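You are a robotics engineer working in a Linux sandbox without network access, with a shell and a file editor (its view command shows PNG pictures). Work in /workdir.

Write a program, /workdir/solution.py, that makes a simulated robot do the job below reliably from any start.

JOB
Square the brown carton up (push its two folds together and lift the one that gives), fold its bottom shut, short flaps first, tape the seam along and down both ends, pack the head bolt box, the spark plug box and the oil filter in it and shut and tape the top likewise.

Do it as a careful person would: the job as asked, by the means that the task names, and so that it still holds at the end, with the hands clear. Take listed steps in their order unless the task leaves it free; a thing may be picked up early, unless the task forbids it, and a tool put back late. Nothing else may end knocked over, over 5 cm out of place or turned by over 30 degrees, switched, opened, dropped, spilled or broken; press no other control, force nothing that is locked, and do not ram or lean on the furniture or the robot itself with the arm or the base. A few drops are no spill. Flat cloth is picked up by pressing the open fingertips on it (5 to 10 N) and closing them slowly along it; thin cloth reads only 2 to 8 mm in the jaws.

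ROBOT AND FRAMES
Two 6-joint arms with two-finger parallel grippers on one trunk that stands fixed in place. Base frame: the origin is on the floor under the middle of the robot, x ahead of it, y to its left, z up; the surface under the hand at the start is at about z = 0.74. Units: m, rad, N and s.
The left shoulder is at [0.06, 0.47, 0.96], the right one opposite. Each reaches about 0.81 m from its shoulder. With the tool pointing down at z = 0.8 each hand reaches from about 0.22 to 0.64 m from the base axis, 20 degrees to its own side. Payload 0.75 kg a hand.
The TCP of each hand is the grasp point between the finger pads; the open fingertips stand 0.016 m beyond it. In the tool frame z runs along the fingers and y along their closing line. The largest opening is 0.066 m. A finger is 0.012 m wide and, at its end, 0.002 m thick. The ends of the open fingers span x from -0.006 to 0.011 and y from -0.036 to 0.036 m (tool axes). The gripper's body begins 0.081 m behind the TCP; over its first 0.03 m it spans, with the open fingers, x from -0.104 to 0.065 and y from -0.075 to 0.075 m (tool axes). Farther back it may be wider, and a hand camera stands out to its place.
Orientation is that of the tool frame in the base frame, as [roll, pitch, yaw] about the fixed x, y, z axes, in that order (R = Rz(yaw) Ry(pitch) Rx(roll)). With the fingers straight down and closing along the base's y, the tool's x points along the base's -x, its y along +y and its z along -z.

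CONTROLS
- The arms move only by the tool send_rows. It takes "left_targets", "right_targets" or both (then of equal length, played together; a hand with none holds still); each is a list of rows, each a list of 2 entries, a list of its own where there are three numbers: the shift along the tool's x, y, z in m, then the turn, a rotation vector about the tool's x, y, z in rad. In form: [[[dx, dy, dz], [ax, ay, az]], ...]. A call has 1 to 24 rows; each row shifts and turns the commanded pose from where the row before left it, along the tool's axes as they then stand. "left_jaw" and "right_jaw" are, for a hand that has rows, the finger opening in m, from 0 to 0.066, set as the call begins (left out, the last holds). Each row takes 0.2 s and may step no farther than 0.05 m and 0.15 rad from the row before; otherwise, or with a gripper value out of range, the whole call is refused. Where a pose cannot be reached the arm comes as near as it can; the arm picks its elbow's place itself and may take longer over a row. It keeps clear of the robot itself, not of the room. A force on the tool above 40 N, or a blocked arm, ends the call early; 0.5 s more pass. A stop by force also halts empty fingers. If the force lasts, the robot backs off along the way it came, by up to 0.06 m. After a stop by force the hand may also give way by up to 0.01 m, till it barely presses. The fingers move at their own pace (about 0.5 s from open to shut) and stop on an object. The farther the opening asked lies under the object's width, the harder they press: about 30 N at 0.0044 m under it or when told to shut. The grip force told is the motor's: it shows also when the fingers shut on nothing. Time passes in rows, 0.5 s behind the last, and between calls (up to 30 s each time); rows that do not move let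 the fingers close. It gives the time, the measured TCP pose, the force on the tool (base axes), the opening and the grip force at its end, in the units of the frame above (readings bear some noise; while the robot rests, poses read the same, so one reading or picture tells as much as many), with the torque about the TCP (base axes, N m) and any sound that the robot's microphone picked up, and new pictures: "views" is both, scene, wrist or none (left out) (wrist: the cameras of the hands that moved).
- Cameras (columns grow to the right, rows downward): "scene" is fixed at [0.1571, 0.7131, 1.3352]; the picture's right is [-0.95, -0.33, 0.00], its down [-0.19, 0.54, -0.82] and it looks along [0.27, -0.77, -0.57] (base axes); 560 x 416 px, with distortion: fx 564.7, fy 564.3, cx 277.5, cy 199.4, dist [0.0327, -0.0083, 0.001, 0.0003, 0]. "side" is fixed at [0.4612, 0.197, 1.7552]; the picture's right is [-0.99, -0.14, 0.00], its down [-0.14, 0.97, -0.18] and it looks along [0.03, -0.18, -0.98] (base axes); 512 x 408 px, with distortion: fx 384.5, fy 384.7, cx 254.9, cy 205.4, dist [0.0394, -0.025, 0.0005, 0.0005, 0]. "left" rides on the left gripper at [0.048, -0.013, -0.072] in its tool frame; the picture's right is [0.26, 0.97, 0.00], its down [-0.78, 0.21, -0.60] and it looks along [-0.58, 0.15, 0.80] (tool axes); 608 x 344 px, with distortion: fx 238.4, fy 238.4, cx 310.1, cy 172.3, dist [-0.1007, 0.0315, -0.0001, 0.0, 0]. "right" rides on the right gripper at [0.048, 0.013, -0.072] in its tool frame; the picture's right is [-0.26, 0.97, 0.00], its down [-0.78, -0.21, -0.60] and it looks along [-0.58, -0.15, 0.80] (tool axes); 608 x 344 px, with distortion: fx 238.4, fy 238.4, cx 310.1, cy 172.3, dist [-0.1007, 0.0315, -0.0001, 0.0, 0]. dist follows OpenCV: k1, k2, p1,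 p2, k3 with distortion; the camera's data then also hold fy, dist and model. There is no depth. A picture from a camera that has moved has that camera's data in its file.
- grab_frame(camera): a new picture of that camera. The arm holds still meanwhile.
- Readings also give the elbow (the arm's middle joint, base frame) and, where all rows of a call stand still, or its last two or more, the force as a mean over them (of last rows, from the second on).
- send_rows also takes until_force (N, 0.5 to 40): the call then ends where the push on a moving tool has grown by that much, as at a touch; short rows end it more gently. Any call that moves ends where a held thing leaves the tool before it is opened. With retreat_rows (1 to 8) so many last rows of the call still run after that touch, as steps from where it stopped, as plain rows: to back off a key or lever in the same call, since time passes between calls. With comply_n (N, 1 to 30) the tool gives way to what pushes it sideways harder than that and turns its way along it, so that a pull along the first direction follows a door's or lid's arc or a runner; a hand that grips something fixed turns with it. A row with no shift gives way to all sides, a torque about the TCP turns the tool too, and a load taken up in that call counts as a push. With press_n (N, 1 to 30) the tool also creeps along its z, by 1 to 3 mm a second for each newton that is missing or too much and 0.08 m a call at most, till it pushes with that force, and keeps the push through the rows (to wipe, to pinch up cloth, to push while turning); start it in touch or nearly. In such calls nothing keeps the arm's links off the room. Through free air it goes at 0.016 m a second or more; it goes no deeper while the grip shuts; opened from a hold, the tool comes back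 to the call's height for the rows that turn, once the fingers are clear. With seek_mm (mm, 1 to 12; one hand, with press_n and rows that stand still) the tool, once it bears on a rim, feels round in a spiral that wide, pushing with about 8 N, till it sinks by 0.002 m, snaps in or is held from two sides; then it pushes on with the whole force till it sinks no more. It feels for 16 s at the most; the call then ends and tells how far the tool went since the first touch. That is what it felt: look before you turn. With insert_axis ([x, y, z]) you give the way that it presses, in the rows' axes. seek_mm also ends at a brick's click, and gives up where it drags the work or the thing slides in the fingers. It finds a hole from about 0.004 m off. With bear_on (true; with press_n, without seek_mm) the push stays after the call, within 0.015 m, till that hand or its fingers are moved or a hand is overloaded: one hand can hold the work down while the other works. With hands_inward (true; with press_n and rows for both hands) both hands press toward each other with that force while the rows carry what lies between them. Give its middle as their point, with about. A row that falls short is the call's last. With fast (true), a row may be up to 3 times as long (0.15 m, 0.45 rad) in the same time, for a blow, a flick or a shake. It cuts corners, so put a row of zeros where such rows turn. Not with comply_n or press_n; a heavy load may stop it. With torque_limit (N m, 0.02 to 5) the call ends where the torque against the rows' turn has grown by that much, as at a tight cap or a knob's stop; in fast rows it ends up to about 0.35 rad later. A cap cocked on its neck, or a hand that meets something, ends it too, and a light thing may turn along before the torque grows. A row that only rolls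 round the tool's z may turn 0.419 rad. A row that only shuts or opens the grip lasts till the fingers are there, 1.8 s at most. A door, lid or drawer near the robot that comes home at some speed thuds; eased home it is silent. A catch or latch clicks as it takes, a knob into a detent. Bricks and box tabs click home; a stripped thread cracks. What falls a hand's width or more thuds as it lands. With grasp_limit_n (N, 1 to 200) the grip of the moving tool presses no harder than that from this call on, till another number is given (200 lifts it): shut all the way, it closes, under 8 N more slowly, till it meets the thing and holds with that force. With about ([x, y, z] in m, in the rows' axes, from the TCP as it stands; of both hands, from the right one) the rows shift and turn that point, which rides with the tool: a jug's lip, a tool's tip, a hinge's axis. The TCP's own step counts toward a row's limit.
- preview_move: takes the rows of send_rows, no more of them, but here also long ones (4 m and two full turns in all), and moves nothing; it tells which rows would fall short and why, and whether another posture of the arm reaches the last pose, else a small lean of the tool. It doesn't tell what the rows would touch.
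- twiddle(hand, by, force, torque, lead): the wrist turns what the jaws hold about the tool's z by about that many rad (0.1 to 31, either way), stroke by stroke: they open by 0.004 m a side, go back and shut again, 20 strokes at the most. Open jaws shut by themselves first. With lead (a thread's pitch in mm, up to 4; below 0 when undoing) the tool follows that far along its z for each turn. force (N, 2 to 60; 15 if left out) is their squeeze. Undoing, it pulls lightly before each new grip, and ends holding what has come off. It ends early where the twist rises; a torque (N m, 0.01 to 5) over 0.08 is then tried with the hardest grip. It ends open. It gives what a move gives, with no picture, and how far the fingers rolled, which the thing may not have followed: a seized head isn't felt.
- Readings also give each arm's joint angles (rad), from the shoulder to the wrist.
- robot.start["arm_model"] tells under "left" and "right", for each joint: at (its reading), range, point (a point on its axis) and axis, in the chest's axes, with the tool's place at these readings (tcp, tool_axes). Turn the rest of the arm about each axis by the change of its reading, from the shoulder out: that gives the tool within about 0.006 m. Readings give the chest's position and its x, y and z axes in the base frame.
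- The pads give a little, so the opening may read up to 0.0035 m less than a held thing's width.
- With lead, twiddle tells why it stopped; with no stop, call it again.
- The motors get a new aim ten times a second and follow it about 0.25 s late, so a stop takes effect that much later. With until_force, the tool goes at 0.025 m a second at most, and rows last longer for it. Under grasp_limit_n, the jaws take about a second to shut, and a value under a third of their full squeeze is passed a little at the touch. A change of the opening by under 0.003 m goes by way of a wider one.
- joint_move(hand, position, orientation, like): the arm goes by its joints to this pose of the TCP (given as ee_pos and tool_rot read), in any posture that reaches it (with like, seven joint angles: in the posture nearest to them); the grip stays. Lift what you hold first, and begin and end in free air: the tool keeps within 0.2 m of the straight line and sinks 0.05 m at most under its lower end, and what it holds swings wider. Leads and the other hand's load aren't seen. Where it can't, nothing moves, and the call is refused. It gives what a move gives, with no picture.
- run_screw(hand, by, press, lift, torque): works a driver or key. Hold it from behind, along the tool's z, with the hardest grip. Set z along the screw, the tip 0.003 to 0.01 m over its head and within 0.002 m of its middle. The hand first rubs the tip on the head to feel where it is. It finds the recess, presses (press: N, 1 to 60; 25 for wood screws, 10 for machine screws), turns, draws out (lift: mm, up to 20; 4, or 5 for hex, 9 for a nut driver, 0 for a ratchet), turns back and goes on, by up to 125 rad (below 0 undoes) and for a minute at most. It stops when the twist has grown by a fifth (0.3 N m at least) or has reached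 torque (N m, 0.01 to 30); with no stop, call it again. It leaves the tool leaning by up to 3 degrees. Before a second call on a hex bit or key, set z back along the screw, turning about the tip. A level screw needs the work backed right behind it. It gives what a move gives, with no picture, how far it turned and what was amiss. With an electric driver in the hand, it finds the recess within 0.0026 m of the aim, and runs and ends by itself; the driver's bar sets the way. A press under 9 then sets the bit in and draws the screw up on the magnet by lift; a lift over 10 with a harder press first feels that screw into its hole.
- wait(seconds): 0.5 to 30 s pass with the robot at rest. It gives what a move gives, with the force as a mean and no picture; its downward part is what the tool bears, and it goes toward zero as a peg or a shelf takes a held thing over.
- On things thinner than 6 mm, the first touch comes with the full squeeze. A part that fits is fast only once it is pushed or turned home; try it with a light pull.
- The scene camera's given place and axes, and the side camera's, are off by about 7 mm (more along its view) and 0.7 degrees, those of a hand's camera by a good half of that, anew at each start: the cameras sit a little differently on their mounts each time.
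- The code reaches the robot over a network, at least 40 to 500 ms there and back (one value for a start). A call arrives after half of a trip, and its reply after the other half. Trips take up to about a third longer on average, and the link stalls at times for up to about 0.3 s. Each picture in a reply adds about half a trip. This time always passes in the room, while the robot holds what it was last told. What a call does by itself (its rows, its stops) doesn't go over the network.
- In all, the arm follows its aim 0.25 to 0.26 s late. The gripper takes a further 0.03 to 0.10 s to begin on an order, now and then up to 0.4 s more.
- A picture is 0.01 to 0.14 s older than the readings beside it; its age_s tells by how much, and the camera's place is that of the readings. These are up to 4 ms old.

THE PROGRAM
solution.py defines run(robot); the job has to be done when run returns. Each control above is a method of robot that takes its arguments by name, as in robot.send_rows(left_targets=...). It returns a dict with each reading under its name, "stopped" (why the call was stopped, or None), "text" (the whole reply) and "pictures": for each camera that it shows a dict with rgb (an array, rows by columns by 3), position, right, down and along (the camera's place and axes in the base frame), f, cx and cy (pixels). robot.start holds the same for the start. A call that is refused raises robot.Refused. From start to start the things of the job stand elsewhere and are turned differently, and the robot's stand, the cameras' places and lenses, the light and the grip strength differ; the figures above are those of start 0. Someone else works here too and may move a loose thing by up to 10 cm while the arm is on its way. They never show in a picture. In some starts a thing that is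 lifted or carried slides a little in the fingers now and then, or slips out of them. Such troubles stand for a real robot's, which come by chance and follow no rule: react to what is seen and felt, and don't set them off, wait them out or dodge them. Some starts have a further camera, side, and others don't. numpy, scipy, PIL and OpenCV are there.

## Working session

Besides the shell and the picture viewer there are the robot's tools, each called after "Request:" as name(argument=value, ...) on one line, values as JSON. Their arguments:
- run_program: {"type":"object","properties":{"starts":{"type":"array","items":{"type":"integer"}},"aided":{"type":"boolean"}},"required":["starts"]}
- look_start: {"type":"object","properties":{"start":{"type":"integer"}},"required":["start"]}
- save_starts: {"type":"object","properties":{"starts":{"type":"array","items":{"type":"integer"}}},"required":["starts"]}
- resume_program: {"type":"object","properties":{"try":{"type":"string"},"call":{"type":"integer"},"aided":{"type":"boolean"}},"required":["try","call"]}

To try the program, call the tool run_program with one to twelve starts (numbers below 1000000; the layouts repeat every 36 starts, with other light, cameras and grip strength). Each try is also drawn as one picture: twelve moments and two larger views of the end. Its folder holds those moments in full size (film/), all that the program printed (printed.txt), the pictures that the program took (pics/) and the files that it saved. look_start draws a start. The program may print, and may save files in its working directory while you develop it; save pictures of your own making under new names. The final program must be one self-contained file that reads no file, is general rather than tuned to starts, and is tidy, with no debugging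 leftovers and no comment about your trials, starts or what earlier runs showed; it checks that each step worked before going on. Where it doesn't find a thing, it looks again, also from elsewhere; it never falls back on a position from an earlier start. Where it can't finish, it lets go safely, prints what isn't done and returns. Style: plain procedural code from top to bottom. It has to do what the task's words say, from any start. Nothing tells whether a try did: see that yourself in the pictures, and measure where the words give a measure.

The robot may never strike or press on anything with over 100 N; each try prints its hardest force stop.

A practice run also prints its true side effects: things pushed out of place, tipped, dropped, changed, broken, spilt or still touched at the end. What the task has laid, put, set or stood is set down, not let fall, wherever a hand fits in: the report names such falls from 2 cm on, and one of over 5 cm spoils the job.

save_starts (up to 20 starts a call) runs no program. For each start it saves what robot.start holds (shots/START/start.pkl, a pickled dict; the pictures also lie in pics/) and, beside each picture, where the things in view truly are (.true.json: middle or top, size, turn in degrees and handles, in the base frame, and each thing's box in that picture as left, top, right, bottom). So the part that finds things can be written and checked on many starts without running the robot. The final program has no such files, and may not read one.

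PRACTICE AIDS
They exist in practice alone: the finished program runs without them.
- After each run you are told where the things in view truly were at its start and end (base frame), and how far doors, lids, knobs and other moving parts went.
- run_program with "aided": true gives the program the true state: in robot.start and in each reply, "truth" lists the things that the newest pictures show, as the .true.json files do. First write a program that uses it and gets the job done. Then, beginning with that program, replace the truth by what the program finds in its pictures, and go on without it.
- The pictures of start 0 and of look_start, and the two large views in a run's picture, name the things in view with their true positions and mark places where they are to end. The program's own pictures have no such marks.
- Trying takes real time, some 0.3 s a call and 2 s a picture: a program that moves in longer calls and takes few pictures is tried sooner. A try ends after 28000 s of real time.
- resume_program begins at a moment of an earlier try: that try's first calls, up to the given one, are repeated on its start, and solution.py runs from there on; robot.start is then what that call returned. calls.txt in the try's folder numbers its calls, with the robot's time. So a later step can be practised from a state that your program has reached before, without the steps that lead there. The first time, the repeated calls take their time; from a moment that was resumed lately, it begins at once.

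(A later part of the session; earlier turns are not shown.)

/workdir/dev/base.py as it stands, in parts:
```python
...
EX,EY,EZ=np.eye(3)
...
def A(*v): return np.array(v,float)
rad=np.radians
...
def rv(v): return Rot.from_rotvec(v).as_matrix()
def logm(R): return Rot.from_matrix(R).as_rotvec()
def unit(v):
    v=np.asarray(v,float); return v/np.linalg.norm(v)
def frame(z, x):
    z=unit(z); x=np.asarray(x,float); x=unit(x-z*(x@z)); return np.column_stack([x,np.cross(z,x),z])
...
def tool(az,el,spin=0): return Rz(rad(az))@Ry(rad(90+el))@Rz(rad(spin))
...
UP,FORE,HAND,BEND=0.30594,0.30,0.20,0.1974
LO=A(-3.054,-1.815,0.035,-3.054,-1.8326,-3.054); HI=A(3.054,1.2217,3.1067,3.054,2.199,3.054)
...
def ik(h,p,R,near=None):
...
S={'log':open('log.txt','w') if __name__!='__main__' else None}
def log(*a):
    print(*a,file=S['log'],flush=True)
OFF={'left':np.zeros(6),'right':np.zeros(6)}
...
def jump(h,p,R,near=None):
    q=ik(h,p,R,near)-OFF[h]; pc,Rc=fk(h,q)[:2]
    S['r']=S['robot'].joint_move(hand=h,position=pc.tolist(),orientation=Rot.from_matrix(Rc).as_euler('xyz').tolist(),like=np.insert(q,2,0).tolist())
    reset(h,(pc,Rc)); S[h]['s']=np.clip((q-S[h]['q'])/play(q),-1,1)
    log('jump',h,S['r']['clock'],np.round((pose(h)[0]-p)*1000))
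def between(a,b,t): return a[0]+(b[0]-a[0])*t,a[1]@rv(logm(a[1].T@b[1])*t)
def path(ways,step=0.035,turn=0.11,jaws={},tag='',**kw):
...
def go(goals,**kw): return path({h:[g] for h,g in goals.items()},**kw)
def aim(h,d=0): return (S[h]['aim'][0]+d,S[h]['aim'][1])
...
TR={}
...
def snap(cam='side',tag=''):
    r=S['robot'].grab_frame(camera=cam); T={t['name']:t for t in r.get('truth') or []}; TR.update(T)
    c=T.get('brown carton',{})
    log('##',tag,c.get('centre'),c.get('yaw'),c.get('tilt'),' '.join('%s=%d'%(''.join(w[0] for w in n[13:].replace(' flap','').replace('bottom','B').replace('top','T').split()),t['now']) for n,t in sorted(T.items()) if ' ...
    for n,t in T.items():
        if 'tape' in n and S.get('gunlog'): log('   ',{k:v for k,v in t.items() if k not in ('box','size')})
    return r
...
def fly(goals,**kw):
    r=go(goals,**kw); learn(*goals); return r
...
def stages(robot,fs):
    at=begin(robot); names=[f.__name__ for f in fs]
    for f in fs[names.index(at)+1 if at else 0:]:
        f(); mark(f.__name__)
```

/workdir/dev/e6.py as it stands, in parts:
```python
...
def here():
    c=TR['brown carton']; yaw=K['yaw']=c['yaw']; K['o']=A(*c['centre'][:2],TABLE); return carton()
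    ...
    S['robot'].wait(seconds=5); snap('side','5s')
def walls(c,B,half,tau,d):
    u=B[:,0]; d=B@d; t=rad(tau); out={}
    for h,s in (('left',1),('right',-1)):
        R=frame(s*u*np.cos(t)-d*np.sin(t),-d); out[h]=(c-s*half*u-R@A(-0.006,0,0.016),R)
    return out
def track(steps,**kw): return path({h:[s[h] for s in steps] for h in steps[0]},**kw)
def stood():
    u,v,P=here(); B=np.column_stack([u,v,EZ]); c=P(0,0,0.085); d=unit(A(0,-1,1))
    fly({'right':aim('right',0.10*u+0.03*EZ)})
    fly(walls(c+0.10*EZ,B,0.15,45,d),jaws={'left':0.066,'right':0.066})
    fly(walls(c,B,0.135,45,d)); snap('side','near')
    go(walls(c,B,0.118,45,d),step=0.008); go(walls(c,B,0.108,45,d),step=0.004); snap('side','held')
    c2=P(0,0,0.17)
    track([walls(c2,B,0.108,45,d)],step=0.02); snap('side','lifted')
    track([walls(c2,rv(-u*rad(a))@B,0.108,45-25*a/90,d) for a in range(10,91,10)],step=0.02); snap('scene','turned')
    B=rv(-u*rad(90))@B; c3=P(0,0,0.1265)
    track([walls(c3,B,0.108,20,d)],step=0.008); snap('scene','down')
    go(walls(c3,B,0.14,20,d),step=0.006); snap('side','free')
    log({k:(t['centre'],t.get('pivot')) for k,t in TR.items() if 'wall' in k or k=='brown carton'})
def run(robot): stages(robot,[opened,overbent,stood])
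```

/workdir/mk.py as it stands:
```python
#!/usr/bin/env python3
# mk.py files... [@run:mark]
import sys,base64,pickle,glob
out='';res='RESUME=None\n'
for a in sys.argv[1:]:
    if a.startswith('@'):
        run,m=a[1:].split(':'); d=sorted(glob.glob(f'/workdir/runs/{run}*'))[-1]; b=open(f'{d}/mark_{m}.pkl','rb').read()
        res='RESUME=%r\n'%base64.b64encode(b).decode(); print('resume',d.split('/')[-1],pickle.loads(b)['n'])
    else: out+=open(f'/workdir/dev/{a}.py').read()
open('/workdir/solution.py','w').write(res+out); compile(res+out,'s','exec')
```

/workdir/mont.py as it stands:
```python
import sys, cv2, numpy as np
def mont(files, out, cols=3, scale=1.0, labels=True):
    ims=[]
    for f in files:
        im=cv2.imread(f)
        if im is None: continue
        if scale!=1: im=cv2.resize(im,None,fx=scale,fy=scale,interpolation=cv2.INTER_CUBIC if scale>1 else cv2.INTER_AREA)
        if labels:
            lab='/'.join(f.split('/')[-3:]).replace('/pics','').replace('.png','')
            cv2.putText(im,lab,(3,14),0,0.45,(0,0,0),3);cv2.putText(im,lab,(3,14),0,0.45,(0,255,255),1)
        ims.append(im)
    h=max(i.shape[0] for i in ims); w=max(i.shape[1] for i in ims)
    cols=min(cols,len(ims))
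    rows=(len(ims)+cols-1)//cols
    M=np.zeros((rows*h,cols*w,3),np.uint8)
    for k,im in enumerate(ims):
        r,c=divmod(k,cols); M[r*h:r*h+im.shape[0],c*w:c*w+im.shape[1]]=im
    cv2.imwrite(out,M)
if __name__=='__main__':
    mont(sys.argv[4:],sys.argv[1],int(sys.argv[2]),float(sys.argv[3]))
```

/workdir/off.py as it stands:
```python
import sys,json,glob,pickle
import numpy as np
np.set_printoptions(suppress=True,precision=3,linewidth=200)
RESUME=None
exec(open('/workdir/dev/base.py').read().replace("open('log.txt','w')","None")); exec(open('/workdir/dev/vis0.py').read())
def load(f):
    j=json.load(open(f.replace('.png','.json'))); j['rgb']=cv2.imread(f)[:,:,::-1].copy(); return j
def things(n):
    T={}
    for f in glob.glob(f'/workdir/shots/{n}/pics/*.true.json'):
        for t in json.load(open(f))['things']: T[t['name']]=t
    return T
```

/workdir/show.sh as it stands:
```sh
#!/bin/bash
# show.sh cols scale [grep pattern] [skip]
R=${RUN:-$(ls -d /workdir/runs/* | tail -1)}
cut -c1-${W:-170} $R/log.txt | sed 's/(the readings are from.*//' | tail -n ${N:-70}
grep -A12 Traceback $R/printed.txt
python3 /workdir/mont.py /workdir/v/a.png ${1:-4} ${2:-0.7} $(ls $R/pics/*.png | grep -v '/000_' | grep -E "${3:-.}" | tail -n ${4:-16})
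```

```bash
cd /workdir && N=36 ./show.sh 3 0.7 . 6
```

```text
 r t 46.1 at [ 0.424 -0.226  0.906] err [ 3 -3  6] rot [ 0.  -1.3 -0.6] F [11  6  2] gap 0.0659
## 95 [0.425, -0.153, 0.742] -89.0 0 bB=0 bT=0 bw=85 fB=0 fT=0 lB=0 lT=0 lw=94 rB=0 rT=0 rw=94
 r t 47.5 at [ 0.424 -0.229  0.933] err [ 3 -6  3] rot [-0.5 -0.8 -1. ] F [-1 -1 -7] gap 0.0659
## released [0.424, -0.153, 0.742] -89.0 0 bB=0 bT=0 bw=98 fB=0 fT=0 lB=0 lT=0 lw=81 rB=0 rT=0 rw=81
## 5s [0.424, -0.153, 0.742] -89.0 0 bB=0 bT=0 bw=99 fB=0 fT=0 lB=0 lT=0 lw=80 rB=0 rT=0 rw=80
MARK overbent 41
 r t 55.0 at [ 0.423 -0.326  0.962] err [ 0 -3  2] rot [-0.  -0.9 -0.4] F [10  4  0] gap 0.0659
TEXT ['left hand out of reach, approached as far as the arm can: row 17 (row 17: joint 6 at its end (1 is at the shoulder); short by 0.003 m and 0.035 rad)']
 l t 59.3 at [0.411 0.035 0.926] err [-5 23 -4] rot [-0.6  8.6  2.6] F [-5  7  4] gap 0.0656
 r t 59.3 at [ 0.423 -0.315  0.936] err [1 3 6] rot [  1.4  11.7 -13.2] F [1 1 4] gap 0.0659
TEXT ['left hand out of reach, approached as far as the arm can: row 1 (row 1: joint 6 at its end (1 is at the shoulder); short by 0.025 m and 0.035 rad)', 'right hand ou
 l t 60.2 at [0.412 0.031 0.917] err [-4 34 87] rot [0.1 8.6 2.3] F [-4  8  4] gap 0.0656
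 r t 60.2 at [ 0.419 -0.313  0.91 ] err [ -2 -10  80] rot [  0.9  11.  -10.7] F [2 2 5] gap 0.0659
## near [0.424, -0.153, 0.742] -89.0 0 bB=0 bT=0 bw=99 fB=0 fT=0 lB=0 lT=0 lw=80 rB=0 rT=0 rw=80
TEXT ['right hand out of reach, approached as far as the arm can: row 1 (row 1: joint 6 at its end (1 is at the shoulder); short by 0.009 m and 0.017 rad)']
 l t 61.2 at [0.414 0.024 0.904] err [-3 44 74] rot [1.  8.8 1.5] F [-5  7  4] gap 0.0656
 r t 61.2 at [ 0.417 -0.312  0.904] err [ -4 -25  74] rot [  0.8  11.6 -10.1] F [1 2 4] gap 0.0659
TEXT ['left hand out of reach, approached as far as the arm can: row 1 (row 1: joint 6 at its end (1 is at the shoulder); short by 0.008 m and 0.017 rad)']
 l t 62.1 at [0.414 0.02  0.899] err [-3 50 69] rot [1.2 8.8 1.3] F [-4  8  5] gap 0.0656
 r t 62.1 at [ 0.414 -0.311  0.896] err [ -7 -34  66] rot [ 0.5 12.8 -9.4] F [0 1 3] gap 0.0659
## held [0.424, -0.153, 0.742] -89.0 0 bB=0 bT=0 bw=99 fB=0 fT=0 lB=0 lT=0 lw=80 rB=0 rT=0 rw=80
TEXT ['right hand out of reach, approached as far as the arm can: row 1 (row 1: joint 6 at its end (1 is at the shoulder); short by 0.013 m and 0.087 rad)']
 l t 63.2 at [0.415 0.001 0.896] err [ -2  30 -19] rot [2.1 7.2 0.3] F [-4  7  4] gap 0.0656
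 r t 63.2 at [ 0.414 -0.311  0.895] err [ -7 -34 -20] rot [ 0.4 12.8 -9.4] F [-1  0  3] gap 0.0659
## lifted [0.424, -0.153, 0.742] -89.0 0 bB=0 bT=0 bw=99 fB=0 fT=0 lB=0 lT=0 lw=80 rB=0 rT=0 rw=80
 l t 67.9 at [ 0.429 -0.02   0.895] err [  7   8 -15] rot [ 0.7 -0.7  0.7] F [-11  16   5] gap 0.0656
 r t 67.9 at [ 0.424 -0.284  0.898] err [ -3  -6 -12] rot [-0.2  1.   0.3] F [-9 -8  3] gap 0.0659
## turned [0.399, -0.15, 0.776] -88.0 17 bB=0 bT=0 bw=95 fB=0 fT=5 lB=0 lT=0 lw=84 rB=0 rT=0 rw=84
 l t 69.9 at [ 0.431 -0.022  0.863] err [ 9  6 -3] rot [-0.6 -0.5  1.1] F [-12  20  12] gap 0.0659
 r t 69.9 at [ 0.424 -0.285  0.852] err [ -2  -7 -14] rot [-0.   1.1 -0.5] F [-10 -10   4] gap 0.0659
## down [0.44, -0.155, 0.742] -88.0 0 bB=0 bT=0 bw=90 fB=0 fT=1 lB=0 lT=0 lw=90 rB=0 rT=0 rw=90
 l t 72.0 at [0.418 0.003 0.856] err [ -3  -1 -11] rot [-0.1 -0.1  0. ] F [10 -8 -8] gap 0.0656
 r t 72.0 at [ 0.422 -0.307  0.855] err [ -4   3 -12] rot [0.2 1.8 0.6] F [-9  1  4] gap 0.0659
## free [0.439, -0.153, 0.742] -88.0 0 bB=0 bT=0 bw=99 fB=0 fT=1 lB=0 lT=0 lw=80 rB=0 rT=0 rw=80
{'brown carton': ([0.439, -0.153, 0.742], None), 'brown carton left wall': ([0.435, -0.054, 0.818], [0.436, -0.067, 0.892]), 'brown carton back wall': ([0.44, -0.177, 0.8
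MARK stood 56
```

View /workdir/v/a.png

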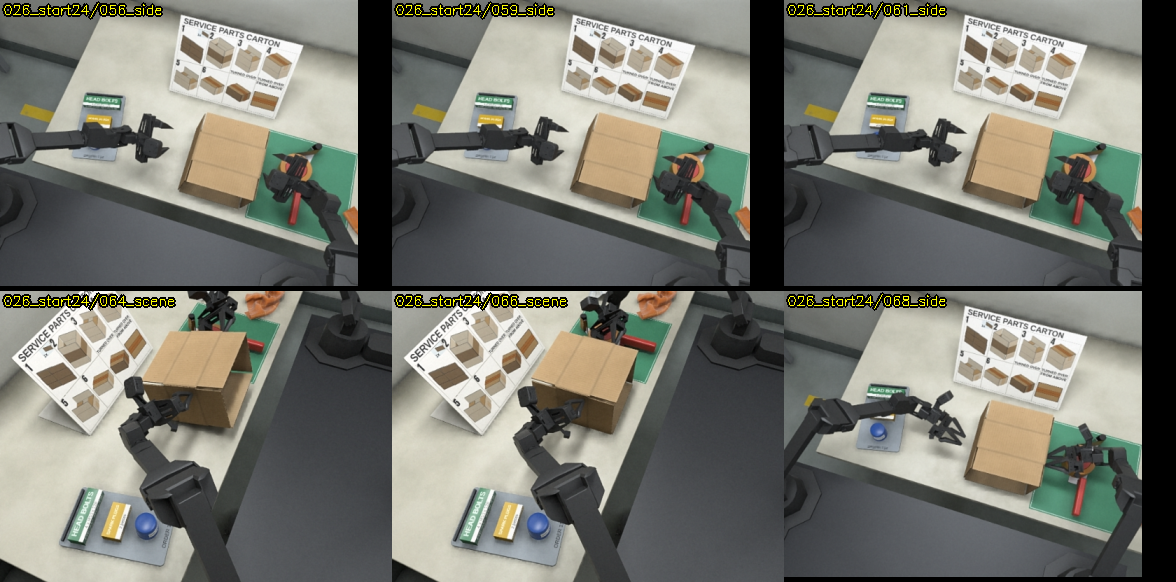

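```bash
cd /workdir
cat > t1.py <<'E'
exec(open('off.py').read())
def walls(c,B,half,tau,d,cam=1):
    u=B[:,0]; d=B@d; t=rad(tau); out={}
    for h,s in (('left',1),('right',-1)):
        R=frame(s*u*np.cos(t)-d*np.sin(t),-d*cam); out[h]=(c-s*half*u-R@A(-0.006*cam,0,0.016),R)
    return out
u=-EY; B=np.column_stack([u,EX,EZ]); d=unit(A(0,-1,1))
for cy in (-0.15,):
  for h in ('left','right'):
    for cam in (1,-1):
        print(h,cam); q=None
        for a in (0,30,60,90):
            w=walls(A(0.425,cy,0.9),rv(-u*rad(a))@B,0.11,45-25*a/90,d,cam)[h]; q=ik(h,*w,q); print('  ',a,np.degrees(q).round())
E
python3 t1.py
```

```text
left 1
   0 [ 54.  30.  98. 173.   8. 131.]
   30 [ 45.  34.  88. 254. -29.  69.]
   60 [ 39.  42.  79. 258. -51.  89.]
   90 [ 36.  48.  75. 270. -64. 106.]
left -1
   0 [ 54.  30.  98. 173.   8. -49.]
   30 [  45.   34.   88.  254.  -29. -111.]
   60 [ 39.  42.  79. 258. -51. -91.]
   90 [ 36.  48.  75. 270. -64. -74.]
right 1
   0 [ 12.   7. 139. 112.  40. 163.]
   30 [  6.  14. 123.  74.  55. 215.]
   60 [  2.  25. 111.  67.  74. 243.]
   90 [  1.  34. 105.  71.  88. 266.]
right -1
   0 [ 12.   7. 139. 112.  40. -17.]
   30 [  6.  14. 123.  74.  55.  35.]
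   60 [  2.  25. 111.  67.  74.  63.]
   90 [  1.  34. 105.  71.  88.  86.]
```

```bash
cd /workdir && cat >> dev/base.py <<'E'
def dense(ps,step=0.03,turn=0.1):
    out=[ps[0]]
    for b in ps[1:]:
        a=out[-1]; n=int(max(np.linalg.norm(b[0]-a[0])/step,np.linalg.norm(logm(a[1].T@b[1]))/turn))+1
        out+=[between(a,b,(i+1)/n) for i in range(n)]
    return out
def follow(h,ps,q):
    m=9
    for p,R in dense(ps):
        q=ik(h,p,R,q)
        if q is None: return -9,None
        m=min(m,(q-LO).min(),(HI-q).min(),abs(q[4])-0.15,q[2]-BEND-0.25)
    return m,q
def branch(h,ps):
    q=ik(h,*ps[0])
    if q is None: return -9,None
    f=q+A(0,0,0,np.pi,-2*q[4],np.pi); f[[3,5]]=(f[[3,5]]+np.pi)%(2*np.pi)-np.pi
    return max(((follow(h,ps,v)[0],v) for v in (q,f)),key=lambda t:t[0])
def ready(h,ps,jaw=None):
    m,q=branch(h,ps); m2,q2=follow(h,[S[h]['aim']]+ps,S[h]['q']+OFF[h]); log('ready',h,round(m,2),round(m2,2),None if q is None else np.degrees(q).round())
    if m2<min(m,0.2)-0.02: jump(h,*ps[0],q)
    fly({h:ps[0]},jaws={} if jaw is None else {h:jaw})
E
python3 - <<'E'
s=open('/workdir/dev/e6.py').read()
i=s.index('def walls')
s=s[:i]+'''def walls(c,B,half,tau,d):
    u=B[:,0]; d=B@d; out={}
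    for (h,s),t in zip((('left',1),('right',-1)),rad(tau)):
        R=frame(s*u*np.cos(t)-d*np.sin(t),-d); out[h]=(c-s*half*u-R@A(-0.006,0,0.016),R)
    return out
def track(steps,**kw): return path({h:[s[h] for s in steps] for h in steps[0]},**kw)
def where(): log({k[13:]:(t['centre'],t.get('pivot')) for k,t in TR.items() if 'wall' in k or k=='brown carton'})
def stood():
    u,v,P=here(); B=np.column_stack([u,v,EZ]); c=P(0.008,0,0.10); d=unit(A(0,-1,1)); t0=(20,35)
    fly({'right':aim('right',0.10*u+0.08*EZ),'left':aim('left',0.08*EZ)})
    c2=P(0,0,0.17); B2=rv(-u*rad(90))@B
    turn=[walls(c2+(rv(-u*rad(a))@B)@A(0,0,0.021),rv(-u*rad(a))@B,0.108,(20,35-15*a/90),d) for a in range(0,91,10)]
    seq=[walls(c+0.16*EZ,B,0.15,t0,d),walls(c,B,0.135,t0,d)]+turn
    for h in ('left','right'): ready(h,[s[h] for s in seq],0.066)
    fly(seq[1]); snap('side','near')
    go(walls(c,B,0.118,t0,d),step=0.008); go(walls(c,B,0.108,t0,d),step=0.004); snap('side','held')
    track(turn[:1],step=0.02); snap('side','lifted')
    track(turn[1:],step=0.02); snap('scene','turned')
    c3=P(0,0.021,0.1265)
    track([walls(c3,B2,0.108,(20,20),d)],step=0.008); snap('scene','down')
    go(walls(c3,B2,0.14,(20,20),d),step=0.006); snap('side','free'); where()
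def run(robot): stages(robot,[opened,overbent,stood])
'''
open('/workdir/dev/e6.py','w').write(s)
E
python3 mk.py base e6 @026:overbent
```

```text
resume 026_start24 41
```

Request:
resume_program(try="026_start24", call=41, aided=true)

```text
start 24: the program ran to its end; ended at 80 s after 18 calls; force stops 0; side effects: none; picture: runs/027_start24/film.png
truly, at the start (base frame, m): brown carton middle [0.418, -0.036, 0.742], turned -90.0 degrees; head bolt box middle [0.532, 0.33, 0.763], turned -78.0 degrees; brown carton inside top [0.373, -0.036, 0.818], turned -90.0 degrees; spark plug box middle [0.454, 0.313, 0.761], turned -78.0 degrees; oil filter middle [0.376, 0.297, 0.775], turned -78.0 degrees; order board middle [0.449, 0.312, 0.749], turned -78.0 degrees; brown carton left bottom flap middle [0.333, -0.001, 0.748], turned to 0.0 degrees (shut 90.0, open 0.0); brown carton front bottom flap middle [0.329, -0.036, 0.742], turned to 0.0 degrees (shut 90.0, open 0.0); brown carton left wall middle [0.418, -0.001, 0.748], turned to 2.0 degrees (shut 90.0, open 0.0); brown carton back bottom flap middle [0.329, -0.186, 0.751], turned to 0.0 degrees (shut 90.0, open 0.0); brown carton back wall middle [0.418, -0.186, 0.751], turned to 178.0 degrees (shut 90.0, open 0.0); brown carton left top flap middle [0.503, -0.001, 0.748], turned to 0.0 degrees (shut 90.0, open 0.0); brown carton front top flap middle [0.507, -0.036, 0.742], turned to 0.0 degrees (shut 90.0, open 0.0); brown carton back top flap middle [0.507, -0.186, 0.751], turned to 0.0 degrees (shut 90.0, open 0.0); red tape gun middle [0.448, -0.42, 0.769], turned 0.0 degrees
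truly, at the end (base frame, m): brown carton middle [0.352, -0.156, 0.866], turned -89.0 degrees; head bolt box middle [0.532, 0.33, 0.763], turned -78.0 degrees; brown carton inside top [0.429, -0.155, 0.911], turned -89.0 degrees; spark plug box middle [0.454, 0.313, 0.761], turned -78.0 degrees; oil filter middle [0.376, 0.297, 0.775], turned -78.0 degrees; brown carton left wall middle [0.428, -0.043, 0.866], turned to 89.9 degrees (shut 90.0, open 0.0); brown carton right wall middle [0.431, -0.267, 0.866], turned to 89.9 degrees (shut 90.0, open 0.0); brown carton left top flap middle [0.428, -0.043, 0.782], turned to 0.0 degrees (shut 90.0, open 0.0); brown carton right top flap middle [0.43, -0.266, 0.782], turned to 0.2 degrees (shut 90.0, open 0.0); brown carton right bottom flap middle [0.43, -0.267, 0.951], turned to -0.0 degrees (shut 90.0, open 0.0); brown carton left bottom flap middle [0.428, -0.043, 0.951], turned to 0.0 degrees (shut 90.0, open 0.0); red tape gun middle [0.448, -0.425, 0.769], turned 0.0 degrees; brown carton back wall middle [0.506, -0.154, 0.866], turned to 90.1 degrees (shut 90.0, open 0.0); brown carton back top flap middle [0.506, -0.154, 0.778], turned to 1.0 degrees (shut 90.0, open 0.0); brown carton back bottom flap middle [0.506, -0.154, 0.955], turned to 0.0 degrees (shut 90.0, open 0.0); brown carton front top flap middle [0.353, -0.156, 0.778], turned to 0.2 degrees (shut 90.0, open 0.0)
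truly, parts that move: brown carton left bottom flap turns from 90 (shut) to 0 (open) degrees: 0 at the start, 0 to 0 on the way, 0 at the end; brown carton front bottom flap turns from 90 (shut) to 0 (open) degrees: 0 at the start, 0 to 0.1 on the way, 0.1 at the end; brown carton left wall turns from 90 (shut) to 0 (open) degrees: 2 at the start, 2 to 135.1 on the way, 89.9 at the end; brown carton back bottom flap turns from 90 (shut) to 0 (open) degrees: 0 at the start, 0 to 0 on the way, 0 at the end; brown carton back wall turns from 90 (shut) to 0 (open) degrees: 178 at the start, 45 to 178 on the way, 90.1 at the end; brown carton left top flap turns from 90 (shut) to 0 (open) degrees: 0 at the start, 0 to 0 on the way, 0 at the end; brown carton front top flap turns from 90 (shut) to 0 (open) degrees: 0 at the start, 0 to 0.2 on the way, 0.2 at the end; brown carton back top flap turns from 90 (shut) to 0 (open) degrees: 0 at the start, 0 to 1.1 on the way, 1 at the end
```

```bash
cd /workdir && N=36 W=260 ./show.sh 3 0.7 . 6
```

```text
 r t 55.2 at [ 0.423 -0.325  1.012] err [ 0 -3  3] rot [-0.2 -0.7 -0.9] F [-1  1 -6] gap 0.0659
 l t 55.2 at [0.375 0.12  0.995] err [-1  2  1] rot [-0.6  0.2  0. ] F [-1  0 -6] gap 0.0
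ready left 0.35 -0.48 [ 42.  22. 102. -64. -36.   3.]
jump left 58.2 [-1.  3. -9.]
 l t 59.1 at [0.42  0.006 0.992] err [-1  0 -8] rot [ 0.9  0.7 -0.2] F [-4  4 -2] gap 0.0656
ready right 0.25 -0.6 [ -5.  -3. 129. -99. -60.  10.]
jump right 63.4 [  2.   1. -10.]
 r t 64.3 at [ 0.424 -0.327  0.996] err [ 0  0 -7] rot [0.  1.1 0. ] F [10  1 -2] gap 0.0659
 l t 66.1 at [ 0.421 -0.007  0.827] err [  0   2 -12] rot [0.9 0.5 0.3] F [-6  6  5] gap 0.0656
 r t 66.1 at [ 0.423 -0.312  0.842] err [-1  0 -1] rot [-0.1  0.3  0. ] F [-6  0  4] gap 0.0659
## near [0.424, -0.153, 0.742] -89.0 0 bB=0 bT=0 bw=99 fB=0 fT=0 lB=0 lT=0 lw=80 rB=0 rT=0 rw=80
 l t 67.6 at [ 0.421 -0.024  0.838] err [-1  2 -2] rot [-0.   0.2  0.1] F [-6  8  5] gap 0.0656
 r t 67.6 at [ 0.424 -0.297  0.841] err [ 1 -1 -2] rot [-0.1  0.  -0.2] F [ 0 -1  1] gap 0.0659
 l t 68.8 at [ 0.426 -0.031  0.839] err [ 4  5 -1] rot [-0.   0.2  0.6] F [-8 17  9] gap 0.0656
 r t 68.8 at [ 0.428 -0.293  0.841] err [ 4 -8 -2] rot [-0.1  0.1 -1.4] F [ -7 -10   6] gap 0.0659
## held [0.429, -0.162, 0.742] -89.0 0 bB=0 bT=0 bw=92 fB=0 fT=0 lB=0 lT=0 lw=88 rB=0 rT=0 rw=88
 l t 70.7 at [ 0.427 -0.022  0.928] err [ 5  6 -3] rot [ 0.4 -0.3  0.5] F [ 7 -2 -7] gap 0.0659
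 r t 70.7 at [ 0.426 -0.284  0.934] err [ 3 -7  0] rot [-0.4 -0.8 -0.9] F [ 0 -8 -7] gap 0.0659
## lifted [0.429, -0.156, 0.832] -90.0 1 bB=0 bT=0 bw=90 fB=0 fT=0 lB=0 lT=0 lw=89 rB=0 rT=0 rw=89
 l t 75.2 at [ 0.446 -0.021  0.905] err [ 3  6 -5] rot [0.2 0.1 0.3] F [-12  15   3] gap 0.0656
 r t 75.2 at [ 0.446 -0.284  0.905] err [-1 -7 -5] rot [-0.2  0.2 -0.5] F [-9 -6  2] gap 0.0659
## turned [0.35, -0.161, 0.905] -90.0 91 bB=0 bT=0 bw=86 fB=0 fT=0 lB=0 lT=0 lw=93 rB=0 rT=0 rw=93
 l t 77.3 at [ 0.448 -0.022  0.871] err [6 5 5] rot [-0.7  0.3  0.5] F [-11  13   8] gap 0.0659
 r t 77.3 at [ 0.448 -0.286  0.863] err [ 1 -8 -3] rot [-0.2  0.4 -0.8] F [-9 -8  6] gap 0.0659
## down [0.353, -0.158, 0.868] -90.0 90 bB=0 bT=1 bw=88 fT=0 lB=0 lT=0 lw=91 rB=0 rT=0 rw=91
 l t 79.3 at [0.442 0.005 0.868] err [-1  1  1] rot [-0.3  0.2  0.1] F [ 10 -10  -7] gap 0.0656
 r t 79.3 at [ 0.446 -0.311  0.862] err [-2 -1 -5] rot [ 0.2  0.3 -0.1] F [-9  2  4] gap 0.0659
## free [0.352, -0.156, 0.866] -89.0 90 bB=0 bT=1 bw=90 fT=0 lB=0 lT=0 lw=89 rB=0 rT=0 rw=89
{'': ([0.352, -0.156, 0.866], None), 'left wall': ([0.428, -0.043, 0.866], [0.503, -0.044, 0.866]), 'back wall': ([0.506, -0.154, 0.866], [0.505, -0.264, 0.866]), 'right wall': ([0.431, -0.267, 0.866], [0.355, -0.266, 0.866])}
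MARK stood 59
```

View /workdir/v/a.png

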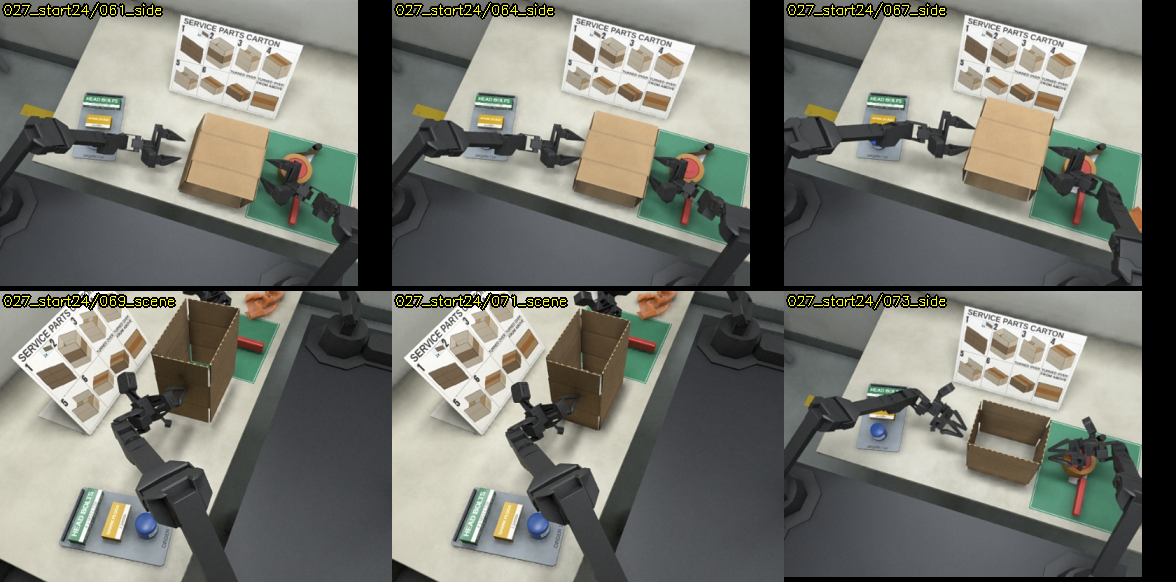

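```bash
cd /workdir
cat > dev/e7.py <<'E'
def stood(): pass
def track(steps,**kw): return path({h:[s[h] for s in steps] for h in steps[0]},**kw)
def upright():
    a,b=A(*TR['brown carton left wall']['centre']),A(*TR['brown carton right wall']['centre']); c=(a+b)/2; u=unit((b-a)*A(1,1,0)); w=np.cross(EZ,u)
    return c,u,w,np.degrees(np.arctan2(u[1],u[0]))
def shorts():
    c,u,w,yaw=upright()
    def at(a,r=0.045,out=0.002,el=55):
        o={}
        for h,s in (('left',1),('right',-1)):
            R=tool(yaw+(0 if s>0 else 180),el); n=s*u; t=rad(a)
            p=c-n*0.112+0.047*EZ+r*(n*np.sin(t)+EZ*np.cos(t))+out*(-n*np.cos(t)+EZ*np.sin(t))
            o[h]=(p-R@A(0.006*np.clip((a+el-90)/10,-1,1),0,0.016),R)
        return o
    seq=[at(0,0.09,0.05),at(0,0.05,0.02)]+[at(a) for a in range(0,91,10)]
    for h in ('left','right'): ready(h,[s[h] for s in seq],0)
    fly(seq[1]); track(seq[2:],step=0.015); snap('side',90); snap('scene')
    track([at(a) for a in range(80,0,-10)],step=0.015); snap('side','back')
    track([at(a) for a in range(10,91,10)]+[at(a,0.045-0.015*(a-90)/40,el=55+(a-90)/2) for a in range(100,131,10)],step=0.015); snap('side',130); snap('scene')
    track([at(a,0.03,el=75) for a in range(120,20,-10)],step=0.015); snap('side','back')
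    S['robot'].wait(seconds=10); snap('scene','10s')
def run(robot): stages(robot,[stood,shorts])
E
python3 mk.py base e7 @027:stood
```

```text
resume 027_start24 59
```

Request:
resume_program(try="027_start24", call=59, aided=true)

```text
start 24: the program crashed; ended at 91 s after 8 calls; force stops 0; side effects: none; picture: runs/028_start24/film.png
truly, at the start (base frame, m): brown carton middle [0.418, -0.036, 0.742], turned -90.0 degrees; head bolt box middle [0.532, 0.33, 0.763], turned -78.0 degrees; brown carton inside top [0.373, -0.036, 0.818], turned -90.0 degrees; spark plug box middle [0.454, 0.313, 0.761], turned -78.0 degrees; oil filter middle [0.376, 0.297, 0.775], turned -78.0 degrees; order board middle [0.449, 0.312, 0.749], turned -78.0 degrees; brown carton left bottom flap middle [0.333, -0.001, 0.748], turned to 0.0 degrees (shut 90.0, open 0.0); brown carton front bottom flap middle [0.329, -0.036, 0.742], turned to 0.0 degrees (shut 90.0, open 0.0); brown carton left wall middle [0.418, -0.001, 0.748], turned to 2.0 degrees (shut 90.0, open 0.0); brown carton back bottom flap middle [0.329, -0.186, 0.751], turned to 0.0 degrees (shut 90.0, open 0.0); brown carton back wall middle [0.418, -0.186, 0.751], turned to 178.0 degrees (shut 90.0, open 0.0); brown carton left top flap middle [0.503, -0.001, 0.748], turned to 0.0 degrees (shut 90.0, open 0.0); brown carton front top flap middle [0.507, -0.036, 0.742], turned to 0.0 degrees (shut 90.0, open 0.0); brown carton back top flap middle [0.507, -0.186, 0.751], turned to 0.0 degrees (shut 90.0, open 0.0); red tape gun middle [0.448, -0.42, 0.769], turned 0.0 degrees
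truly, at the end (base frame, m): brown carton middle [0.351, -0.176, 0.866], turned -90.0 degrees; head bolt box middle [0.532, 0.33, 0.763], turned -78.0 degrees; brown carton inside top [0.428, -0.175, 0.911], turned -90.0 degrees; spark plug box middle [0.454, 0.313, 0.761], turned -78.0 degrees; oil filter middle [0.376, 0.297, 0.775], turned -78.0 degrees; brown carton right bottom flap middle [0.429, -0.265, 0.942], turned to 42.0 degrees (shut 90.0, open 0.0); brown carton left bottom flap middle [0.426, -0.091, 0.943], turned to 38.9 degrees (shut 90.0, open 0.0); brown carton left wall middle [0.427, -0.067, 0.866], turned to 87.5 degrees (shut 90.0, open 0.0); brown carton right wall middle [0.429, -0.29, 0.866], turned to 87.5 degrees (shut 90.0, open 0.0); brown carton back bottom flap middle [0.505, -0.181, 0.955], turned to -0.7 degrees (shut 90.0, open 0.0); brown carton front bottom flap middle [0.351, -0.176, 0.955], turned to 0.1 degrees (shut 90.0, open 0.0); brown carton back wall middle [0.505, -0.181, 0.866], turned to 92.5 degrees (shut 90.0, open 0.0); brown carton left top flap middle [0.427, -0.067, 0.782], turned to 0.0 degrees (shut 90.0, open 0.0); brown carton right top flap middle [0.428, -0.29, 0.782], turned to 0.2 degrees (shut 90.0, open 0.0); brown carton back top flap middle [0.505, -0.181, 0.778], turned to -0.7 degrees (shut 90.0, open 0.0); brown carton front top flap middle [0.352, -0.176, 0.778], turned to 2.0 degrees (shut 90.0, open 0.0)
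truly, parts that move: brown carton left bottom flap turns from 90 (shut) to 0 (open) degrees: 0 at the start, 0 to 78.2 on the way, 38.9 at the end; brown carton front bottom flap turns from 90 (shut) to 0 (open) degrees: 0 at the start, 0 to 0.1 on the way, 0.1 at the end; brown carton left wall turns from 90 (shut) to 0 (open) degrees: 2 at the start, 2 to 94.4 on the way, 87.5 at the end; brown carton back bottom flap turns from 90 (shut) to 0 (open) degrees: 0 at the start, -0.7 to 0 on the way, -0.7 at the end; brown carton back wall turns from 90 (shut) to 0 (open) degrees: 178 at the start, 85.6 to 178 on the way, 92.5 at the end; brown carton left top flap turns from 90 (shut) to 0 (open) degrees: 0 at the start, 0 to 0 on the way, 0 at the end; brown carton front top flap turns from 90 (shut) to 0 (open) degrees: 0 at the start, 0 to 2 on the way, 2 at the end; brown carton back top flap turns from 90 (shut) to 0 (open) degrees: 0 at the start, -0.7 to 0.9 on the way, -0.7 at the end
Traceback (most recent call last):
  File "solution.py", line 207, in run
    def run(robot): stages(robot,[stood,shorts])
                    ~~~~~~^^^^^^^^^^^^^^^^^^^^^^
  File "solution.py", line 163, in stages
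    f(); mark(f.__name__)
    ~^^
  File "solution.py", line 204, in shorts
    track([at(a) for a in range(10,91,10)]+[at(a,0.045-0.015*(a-90)/40,el=55+(a-90)/2) for a in range(100,131,10)],step=0.015); snap('side',130); snap('scene')
    ~~~~~^^^^^^^^^^^^^^^^^^^^^^^^^^^^^^^^^^^^^^^^^^^^^^^^^^^^^^^^^^^^^^^^^^^^^^^^^^^^^^^^^^^^^^^^^^^^^^^^^^^^^^^^^^^^^^^^^^^^^
  File "solution.py", line 187, in track
    def track(steps,**kw): return path({h:[s[h] for s in steps] for h in steps[0]},**kw)
                                  ~~~~^^^^^^^^^^^^^^^^^^^^^^^^^^^^^^^^^^^^^^^^^^^^^^^^^^
  File "solution.py", line 81, in path
    if q is None: log('UNREACHABLE',h,np.round(P[h][i][0],3)); raise RuntimeError('reach')
                                                               ^^^^^^^^^^^^^^^^^^^^^^^^^^^
RuntimeError: reach
```

```bash
cd /workdir && N=36 W=200 ./show.sh 4 0.6 . 8
```

```text
ready left 0.22 0.22 [ 42.  29.  65.  28.  64. -54.]
 l t 81.5 at [0.423 0.022 1.014] err [-4  1  2] rot [-0.3  0.6  0.2] F [-1  1 -6] gap 0.0
ready right 0.84 0.24 [  4.   5. 100.  36.  76. -96.]
 r t 84.0 at [ 0.429 -0.331  1.011] err [-3  0 -1] rot [-0.1  0.3  0.2] F [ 0  0 -6] gap 0.0
 l t 85.2 at [ 0.428 -0.008  0.971] err [ 1  1 -2] rot [ 0.4 -0.2 -0.3] F [-10  12  -2] gap 0.0
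 r t 85.2 at [ 0.433 -0.302  0.971] err [ 1 -1 -2] rot [-0.3  0.  -0.1] F [2 1 5] gap 0.0
 l t 88.1 at [ 0.437 -0.081  0.942] err [ 8  2 11] rot [-1.3 -1.   0.6] F [ 8 -5 13] gap 0.0
 r t 88.1 at [ 0.435 -0.228  0.941] err [ 4 -2  9] rot [ 0.5 -1.3 -0.5] F [ 1 -5 13] gap 0.0
## 90 [0.355, -0.176, 0.866] -91.0 90 bB=0 bT=0 bw=91 fB=0 fT=0 lB=78 lT=0 lw=88 rB=82 rT=0 rw=88
##  [0.355, -0.176, 0.866] -91.0 90 bB=0 bT=0 bw=91 fB=0 fT=0 lB=78 lT=0 lw=88 rB=82 rT=0 rw=88
 l t 90.8 at [ 0.428 -0.035  0.967] err [ 0 -1  0] rot [ 0.1  0.1 -0.1] F [ 15 -16   1] gap 0.0
 r t 90.8 at [ 0.431 -0.276  0.968] err [0 0 1] rot [ 0.5 -0.2 -0. ] F [10  3 -1] gap 0.0
## back [0.351, -0.176, 0.866] -90.0 90 bB=0 bT=0 bw=92 fB=0 fT=2 lB=38 lT=0 lw=87 rB=42 rT=0 rw=87
UNREACHABLE left [ 0.428 -0.078  0.919]
Traceback (most recent call last):
  File "solution.py", line 207, in run
    def run(robot): stages(robot,[stood,shorts])
                    ~~~~~~^^^^^^^^^^^^^^^^^^^^^^
  File "solution.py", line 163, in stages
    f(); mark(f.__name__)
    ~^^
  File "solution.py", line 204, in shorts
    track([at(a) for a in range(10,91,10)]+[at(a,0.045-0.015*(a-90)/40,el=55+(a-90)/2) for a in range(100,131,10)],step=0.015); snap('side',130); snap('scene')
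```

View /workdir/v/a.png

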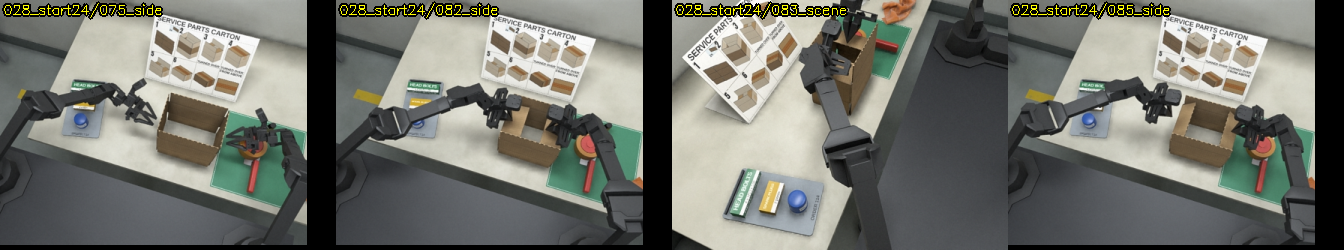

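```bash
cd /workdir && cat > crop.py <<'E'
import sys,cv2,numpy as np
# crop.py scale file x0 y0 x1 y1 [file x0 y0 x1 y1 ...]
s=float(sys.argv[1]); a=sys.argv[2:]; out=[]
for i in range(0,len(a),5):
    x0,y0,x1,y1=map(int,a[i+1:i+5]); im=cv2.imread(a[i])[y0:y1,x0:x1]
    im=(255*(im/255.)**0.7).astype(np.uint8); out.append(cv2.resize(im,None,fx=s,fy=s,interpolation=cv2.INTER_CUBIC))
H=max(o.shape[0] for o in out); cv2.imwrite('/workdir/v/a.png',np.hstack([np.pad(o,((0,H-o.shape[0]),(0,4),(0,0))) for o in out]))
E
R=runs/028_start24/pics; python3 crop.py 3 $R/082_side.png 200 130 420 310 $R/083_scene.png 170 0 350 190
```

```text
(no output)
```

View /workdir/v/a.png

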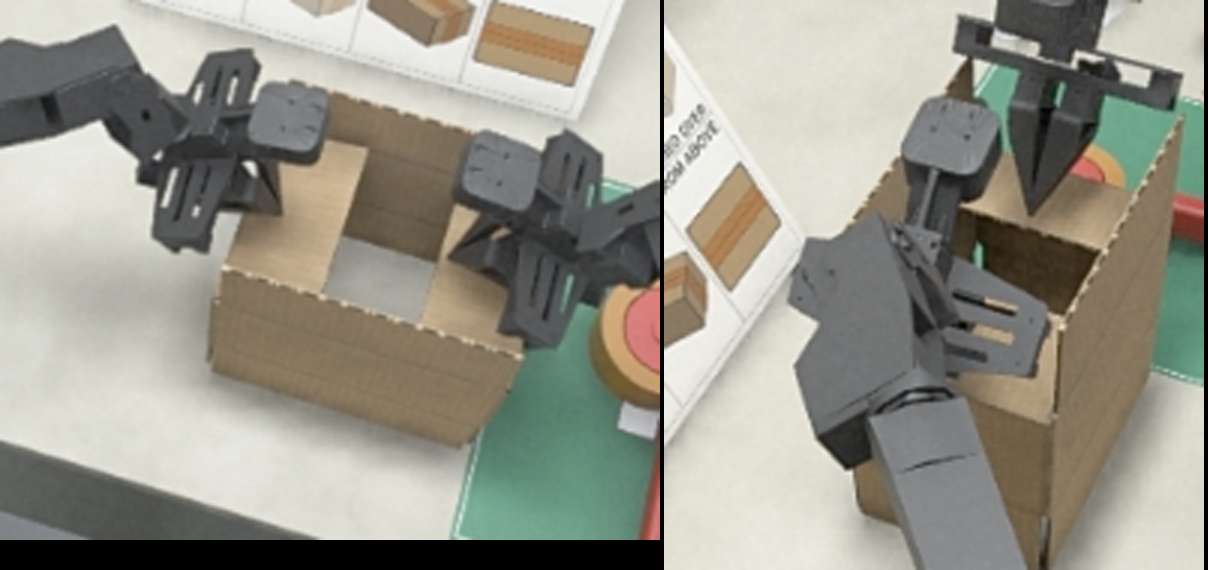

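```bash
cd /workdir && cat > dev/e7.py <<'E'
def stood(): pass
def track(steps,**kw): return path({h:[s[h] for s in steps] for h in steps[0]},**kw)
def upright():
    a,b=A(*TR['brown carton left wall']['centre']),A(*TR['brown carton right wall']['centre']); c=(a+b)/2; u=unit((b-a)*A(1,1,0)); w=np.cross(EZ,u)
    return c,u,w,np.degrees(np.arctan2(u[1],u[0]))
def shorts():
    c,u,w,yaw=upright()
    go({'left':aim('left',0.024*u)},step=0.01)
    def at(a,r=0.06,out=0.004,n=-u):
        R=tool(yaw+180,85,0); t=rad(a)
        p=c-n*0.112+0.047*EZ+r*(n*np.sin(t)+EZ*np.cos(t))+out*(-n*np.cos(t)+EZ*np.sin(t))
        return (p-R@A(0.004*np.clip((a-60)/30,-1,1),0,0.016),R)
    seq=[at(0,0.10,0.05),at(0,0.06,0.02)]+[at(a) for a in range(0,71,10)]
    ready('right',seq,0)
    fly({'right':seq[1]}); path({'right':seq[2:]},step=0.015); snap('side',70)
    for a,r in ((80,0.05),(90,0.04),(100,0.035),(110,0.03),(120,0.027),(130,0.025)):
        go({'right':at(a,r)},step=0.006); snap('side',a)
    snap('scene')
    path({'right':[at(a,0.03) for a in range(110,20,-10)]},step=0.015); snap('side','back')
    S['robot'].wait(seconds=10); snap('side','10s')
def run(robot): stages(robot,[stood,shorts])
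E
python3 mk.py base e7 @027:stood
```

```text
resume 027_start24 59
```

Request:
resume_program(try="027_start24", call=59, aided=true)

```text
start 24: the program ran to its end; ended at 110 s after 23 calls; force stops 0; side effects: parts carton right bottom is still touched; parts carton front bottom is still touched; picture: runs/029_start24/film.png
truly, at the start (base frame, m): brown carton middle [0.418, -0.036, 0.742], turned -90.0 degrees; head bolt box middle [0.532, 0.33, 0.763], turned -78.0 degrees; brown carton inside top [0.373, -0.036, 0.818], turned -90.0 degrees; spark plug box middle [0.454, 0.313, 0.761], turned -78.0 degrees; oil filter middle [0.376, 0.297, 0.775], turned -78.0 degrees; order board middle [0.449, 0.312, 0.749], turned -78.0 degrees; brown carton left bottom flap middle [0.333, -0.001, 0.748], turned to 0.0 degrees (shut 90.0, open 0.0); brown carton front bottom flap middle [0.329, -0.036, 0.742], turned to 0.0 degrees (shut 90.0, open 0.0); brown carton left wall middle [0.418, -0.001, 0.748], turned to 2.0 degrees (shut 90.0, open 0.0); brown carton back bottom flap middle [0.329, -0.186, 0.751], turned to 0.0 degrees (shut 90.0, open 0.0); brown carton back wall middle [0.418, -0.186, 0.751], turned to 178.0 degrees (shut 90.0, open 0.0); brown carton left top flap middle [0.503, -0.001, 0.748], turned to 0.0 degrees (shut 90.0, open 0.0); brown carton front top flap middle [0.507, -0.036, 0.742], turned to 0.0 degrees (shut 90.0, open 0.0); brown carton back top flap middle [0.507, -0.186, 0.751], turned to 0.0 degrees (shut 90.0, open 0.0); red tape gun middle [0.448, -0.42, 0.769], turned 0.0 degrees
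truly, at the end (base frame, m): brown carton middle [0.356, -0.179, 0.876], turned -52.0 degrees; head bolt box middle [0.532, 0.33, 0.763], turned -78.0 degrees; brown carton inside top [0.417, -0.129, 0.916], turned -52.0 degrees; spark plug box middle [0.454, 0.313, 0.761], turned -78.0 degrees; oil filter middle [0.376, 0.297, 0.775], turned -78.0 degrees; brown carton right bottom flap middle [0.497, -0.234, 0.962], turned to 10.5 degrees (shut 90.0, open 0.0); brown carton left wall middle [0.362, -0.069, 0.868], turned to 67.5 degrees (shut 90.0, open 0.0); brown carton right wall middle [0.498, -0.246, 0.879], turned to 67.5 degrees (shut 90.0, open 0.0); brown carton front bottom flap middle [0.351, -0.177, 0.964], turned to -11.6 degrees (shut 90.0, open 0.0); brown carton left top flap middle [0.361, -0.075, 0.784], turned to 0.0 degrees (shut 90.0, open 0.0); brown carton left bottom flap middle [0.363, -0.063, 0.953], turned to 0.0 degrees (shut 90.0, open 0.0); brown carton back wall middle [0.504, -0.136, 0.871], turned to 112.5 degrees (shut 90.0, open 0.0); brown carton back bottom flap middle [0.506, -0.13, 0.96], turned to -1.7 degrees (shut 90.0, open 0.0); brown carton back top flap middle [0.502, -0.143, 0.782], turned to 0.9 degrees (shut 90.0, open 0.0); brown carton right top flap middle [0.497, -0.252, 0.794], turned to 0.2 degrees (shut 90.0, open 0.0); brown carton front top flap middle [0.355, -0.185, 0.787], turned to -0.2 degrees (shut 90.0, open 0.0)
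truly, parts that move: brown carton left bottom flap turns from 90 (shut) to 0 (open) degrees: 0 at the start, 0 to 0 on the way, 0 at the end; brown carton front bottom flap turns from 90 (shut) to 0 (open) degrees: 0 at the start, -17.5 to 0.1 on the way, -11.6 at the end; brown carton left wall turns from 90 (shut) to 0 (open) degrees: 2 at the start, 2 to 90.5 on the way, 67.5 at the end; brown carton back bottom flap turns from 90 (shut) to 0 (open) degrees: 0 at the start, -12.5 to 0 on the way, -1.7 at the end; brown carton back wall turns from 90 (shut) to 0 (open) degrees: 178 at the start, 89.5 to 178 on the way, 112.5 at the end; brown carton left top flap turns from 90 (shut) to 0 (open) degrees: 0 at the start, 0 to 0 on the way, 0 at the end; brown carton front top flap turns from 90 (shut) to 0 (open) degrees: 0 at the start, -1.6 to 0.2 on the way, -0.2 at the end; brown carton back top flap turns from 90 (shut) to 0 (open) degrees: 0 at the start, 0 to 1 on the way, 0.9 at the end
```

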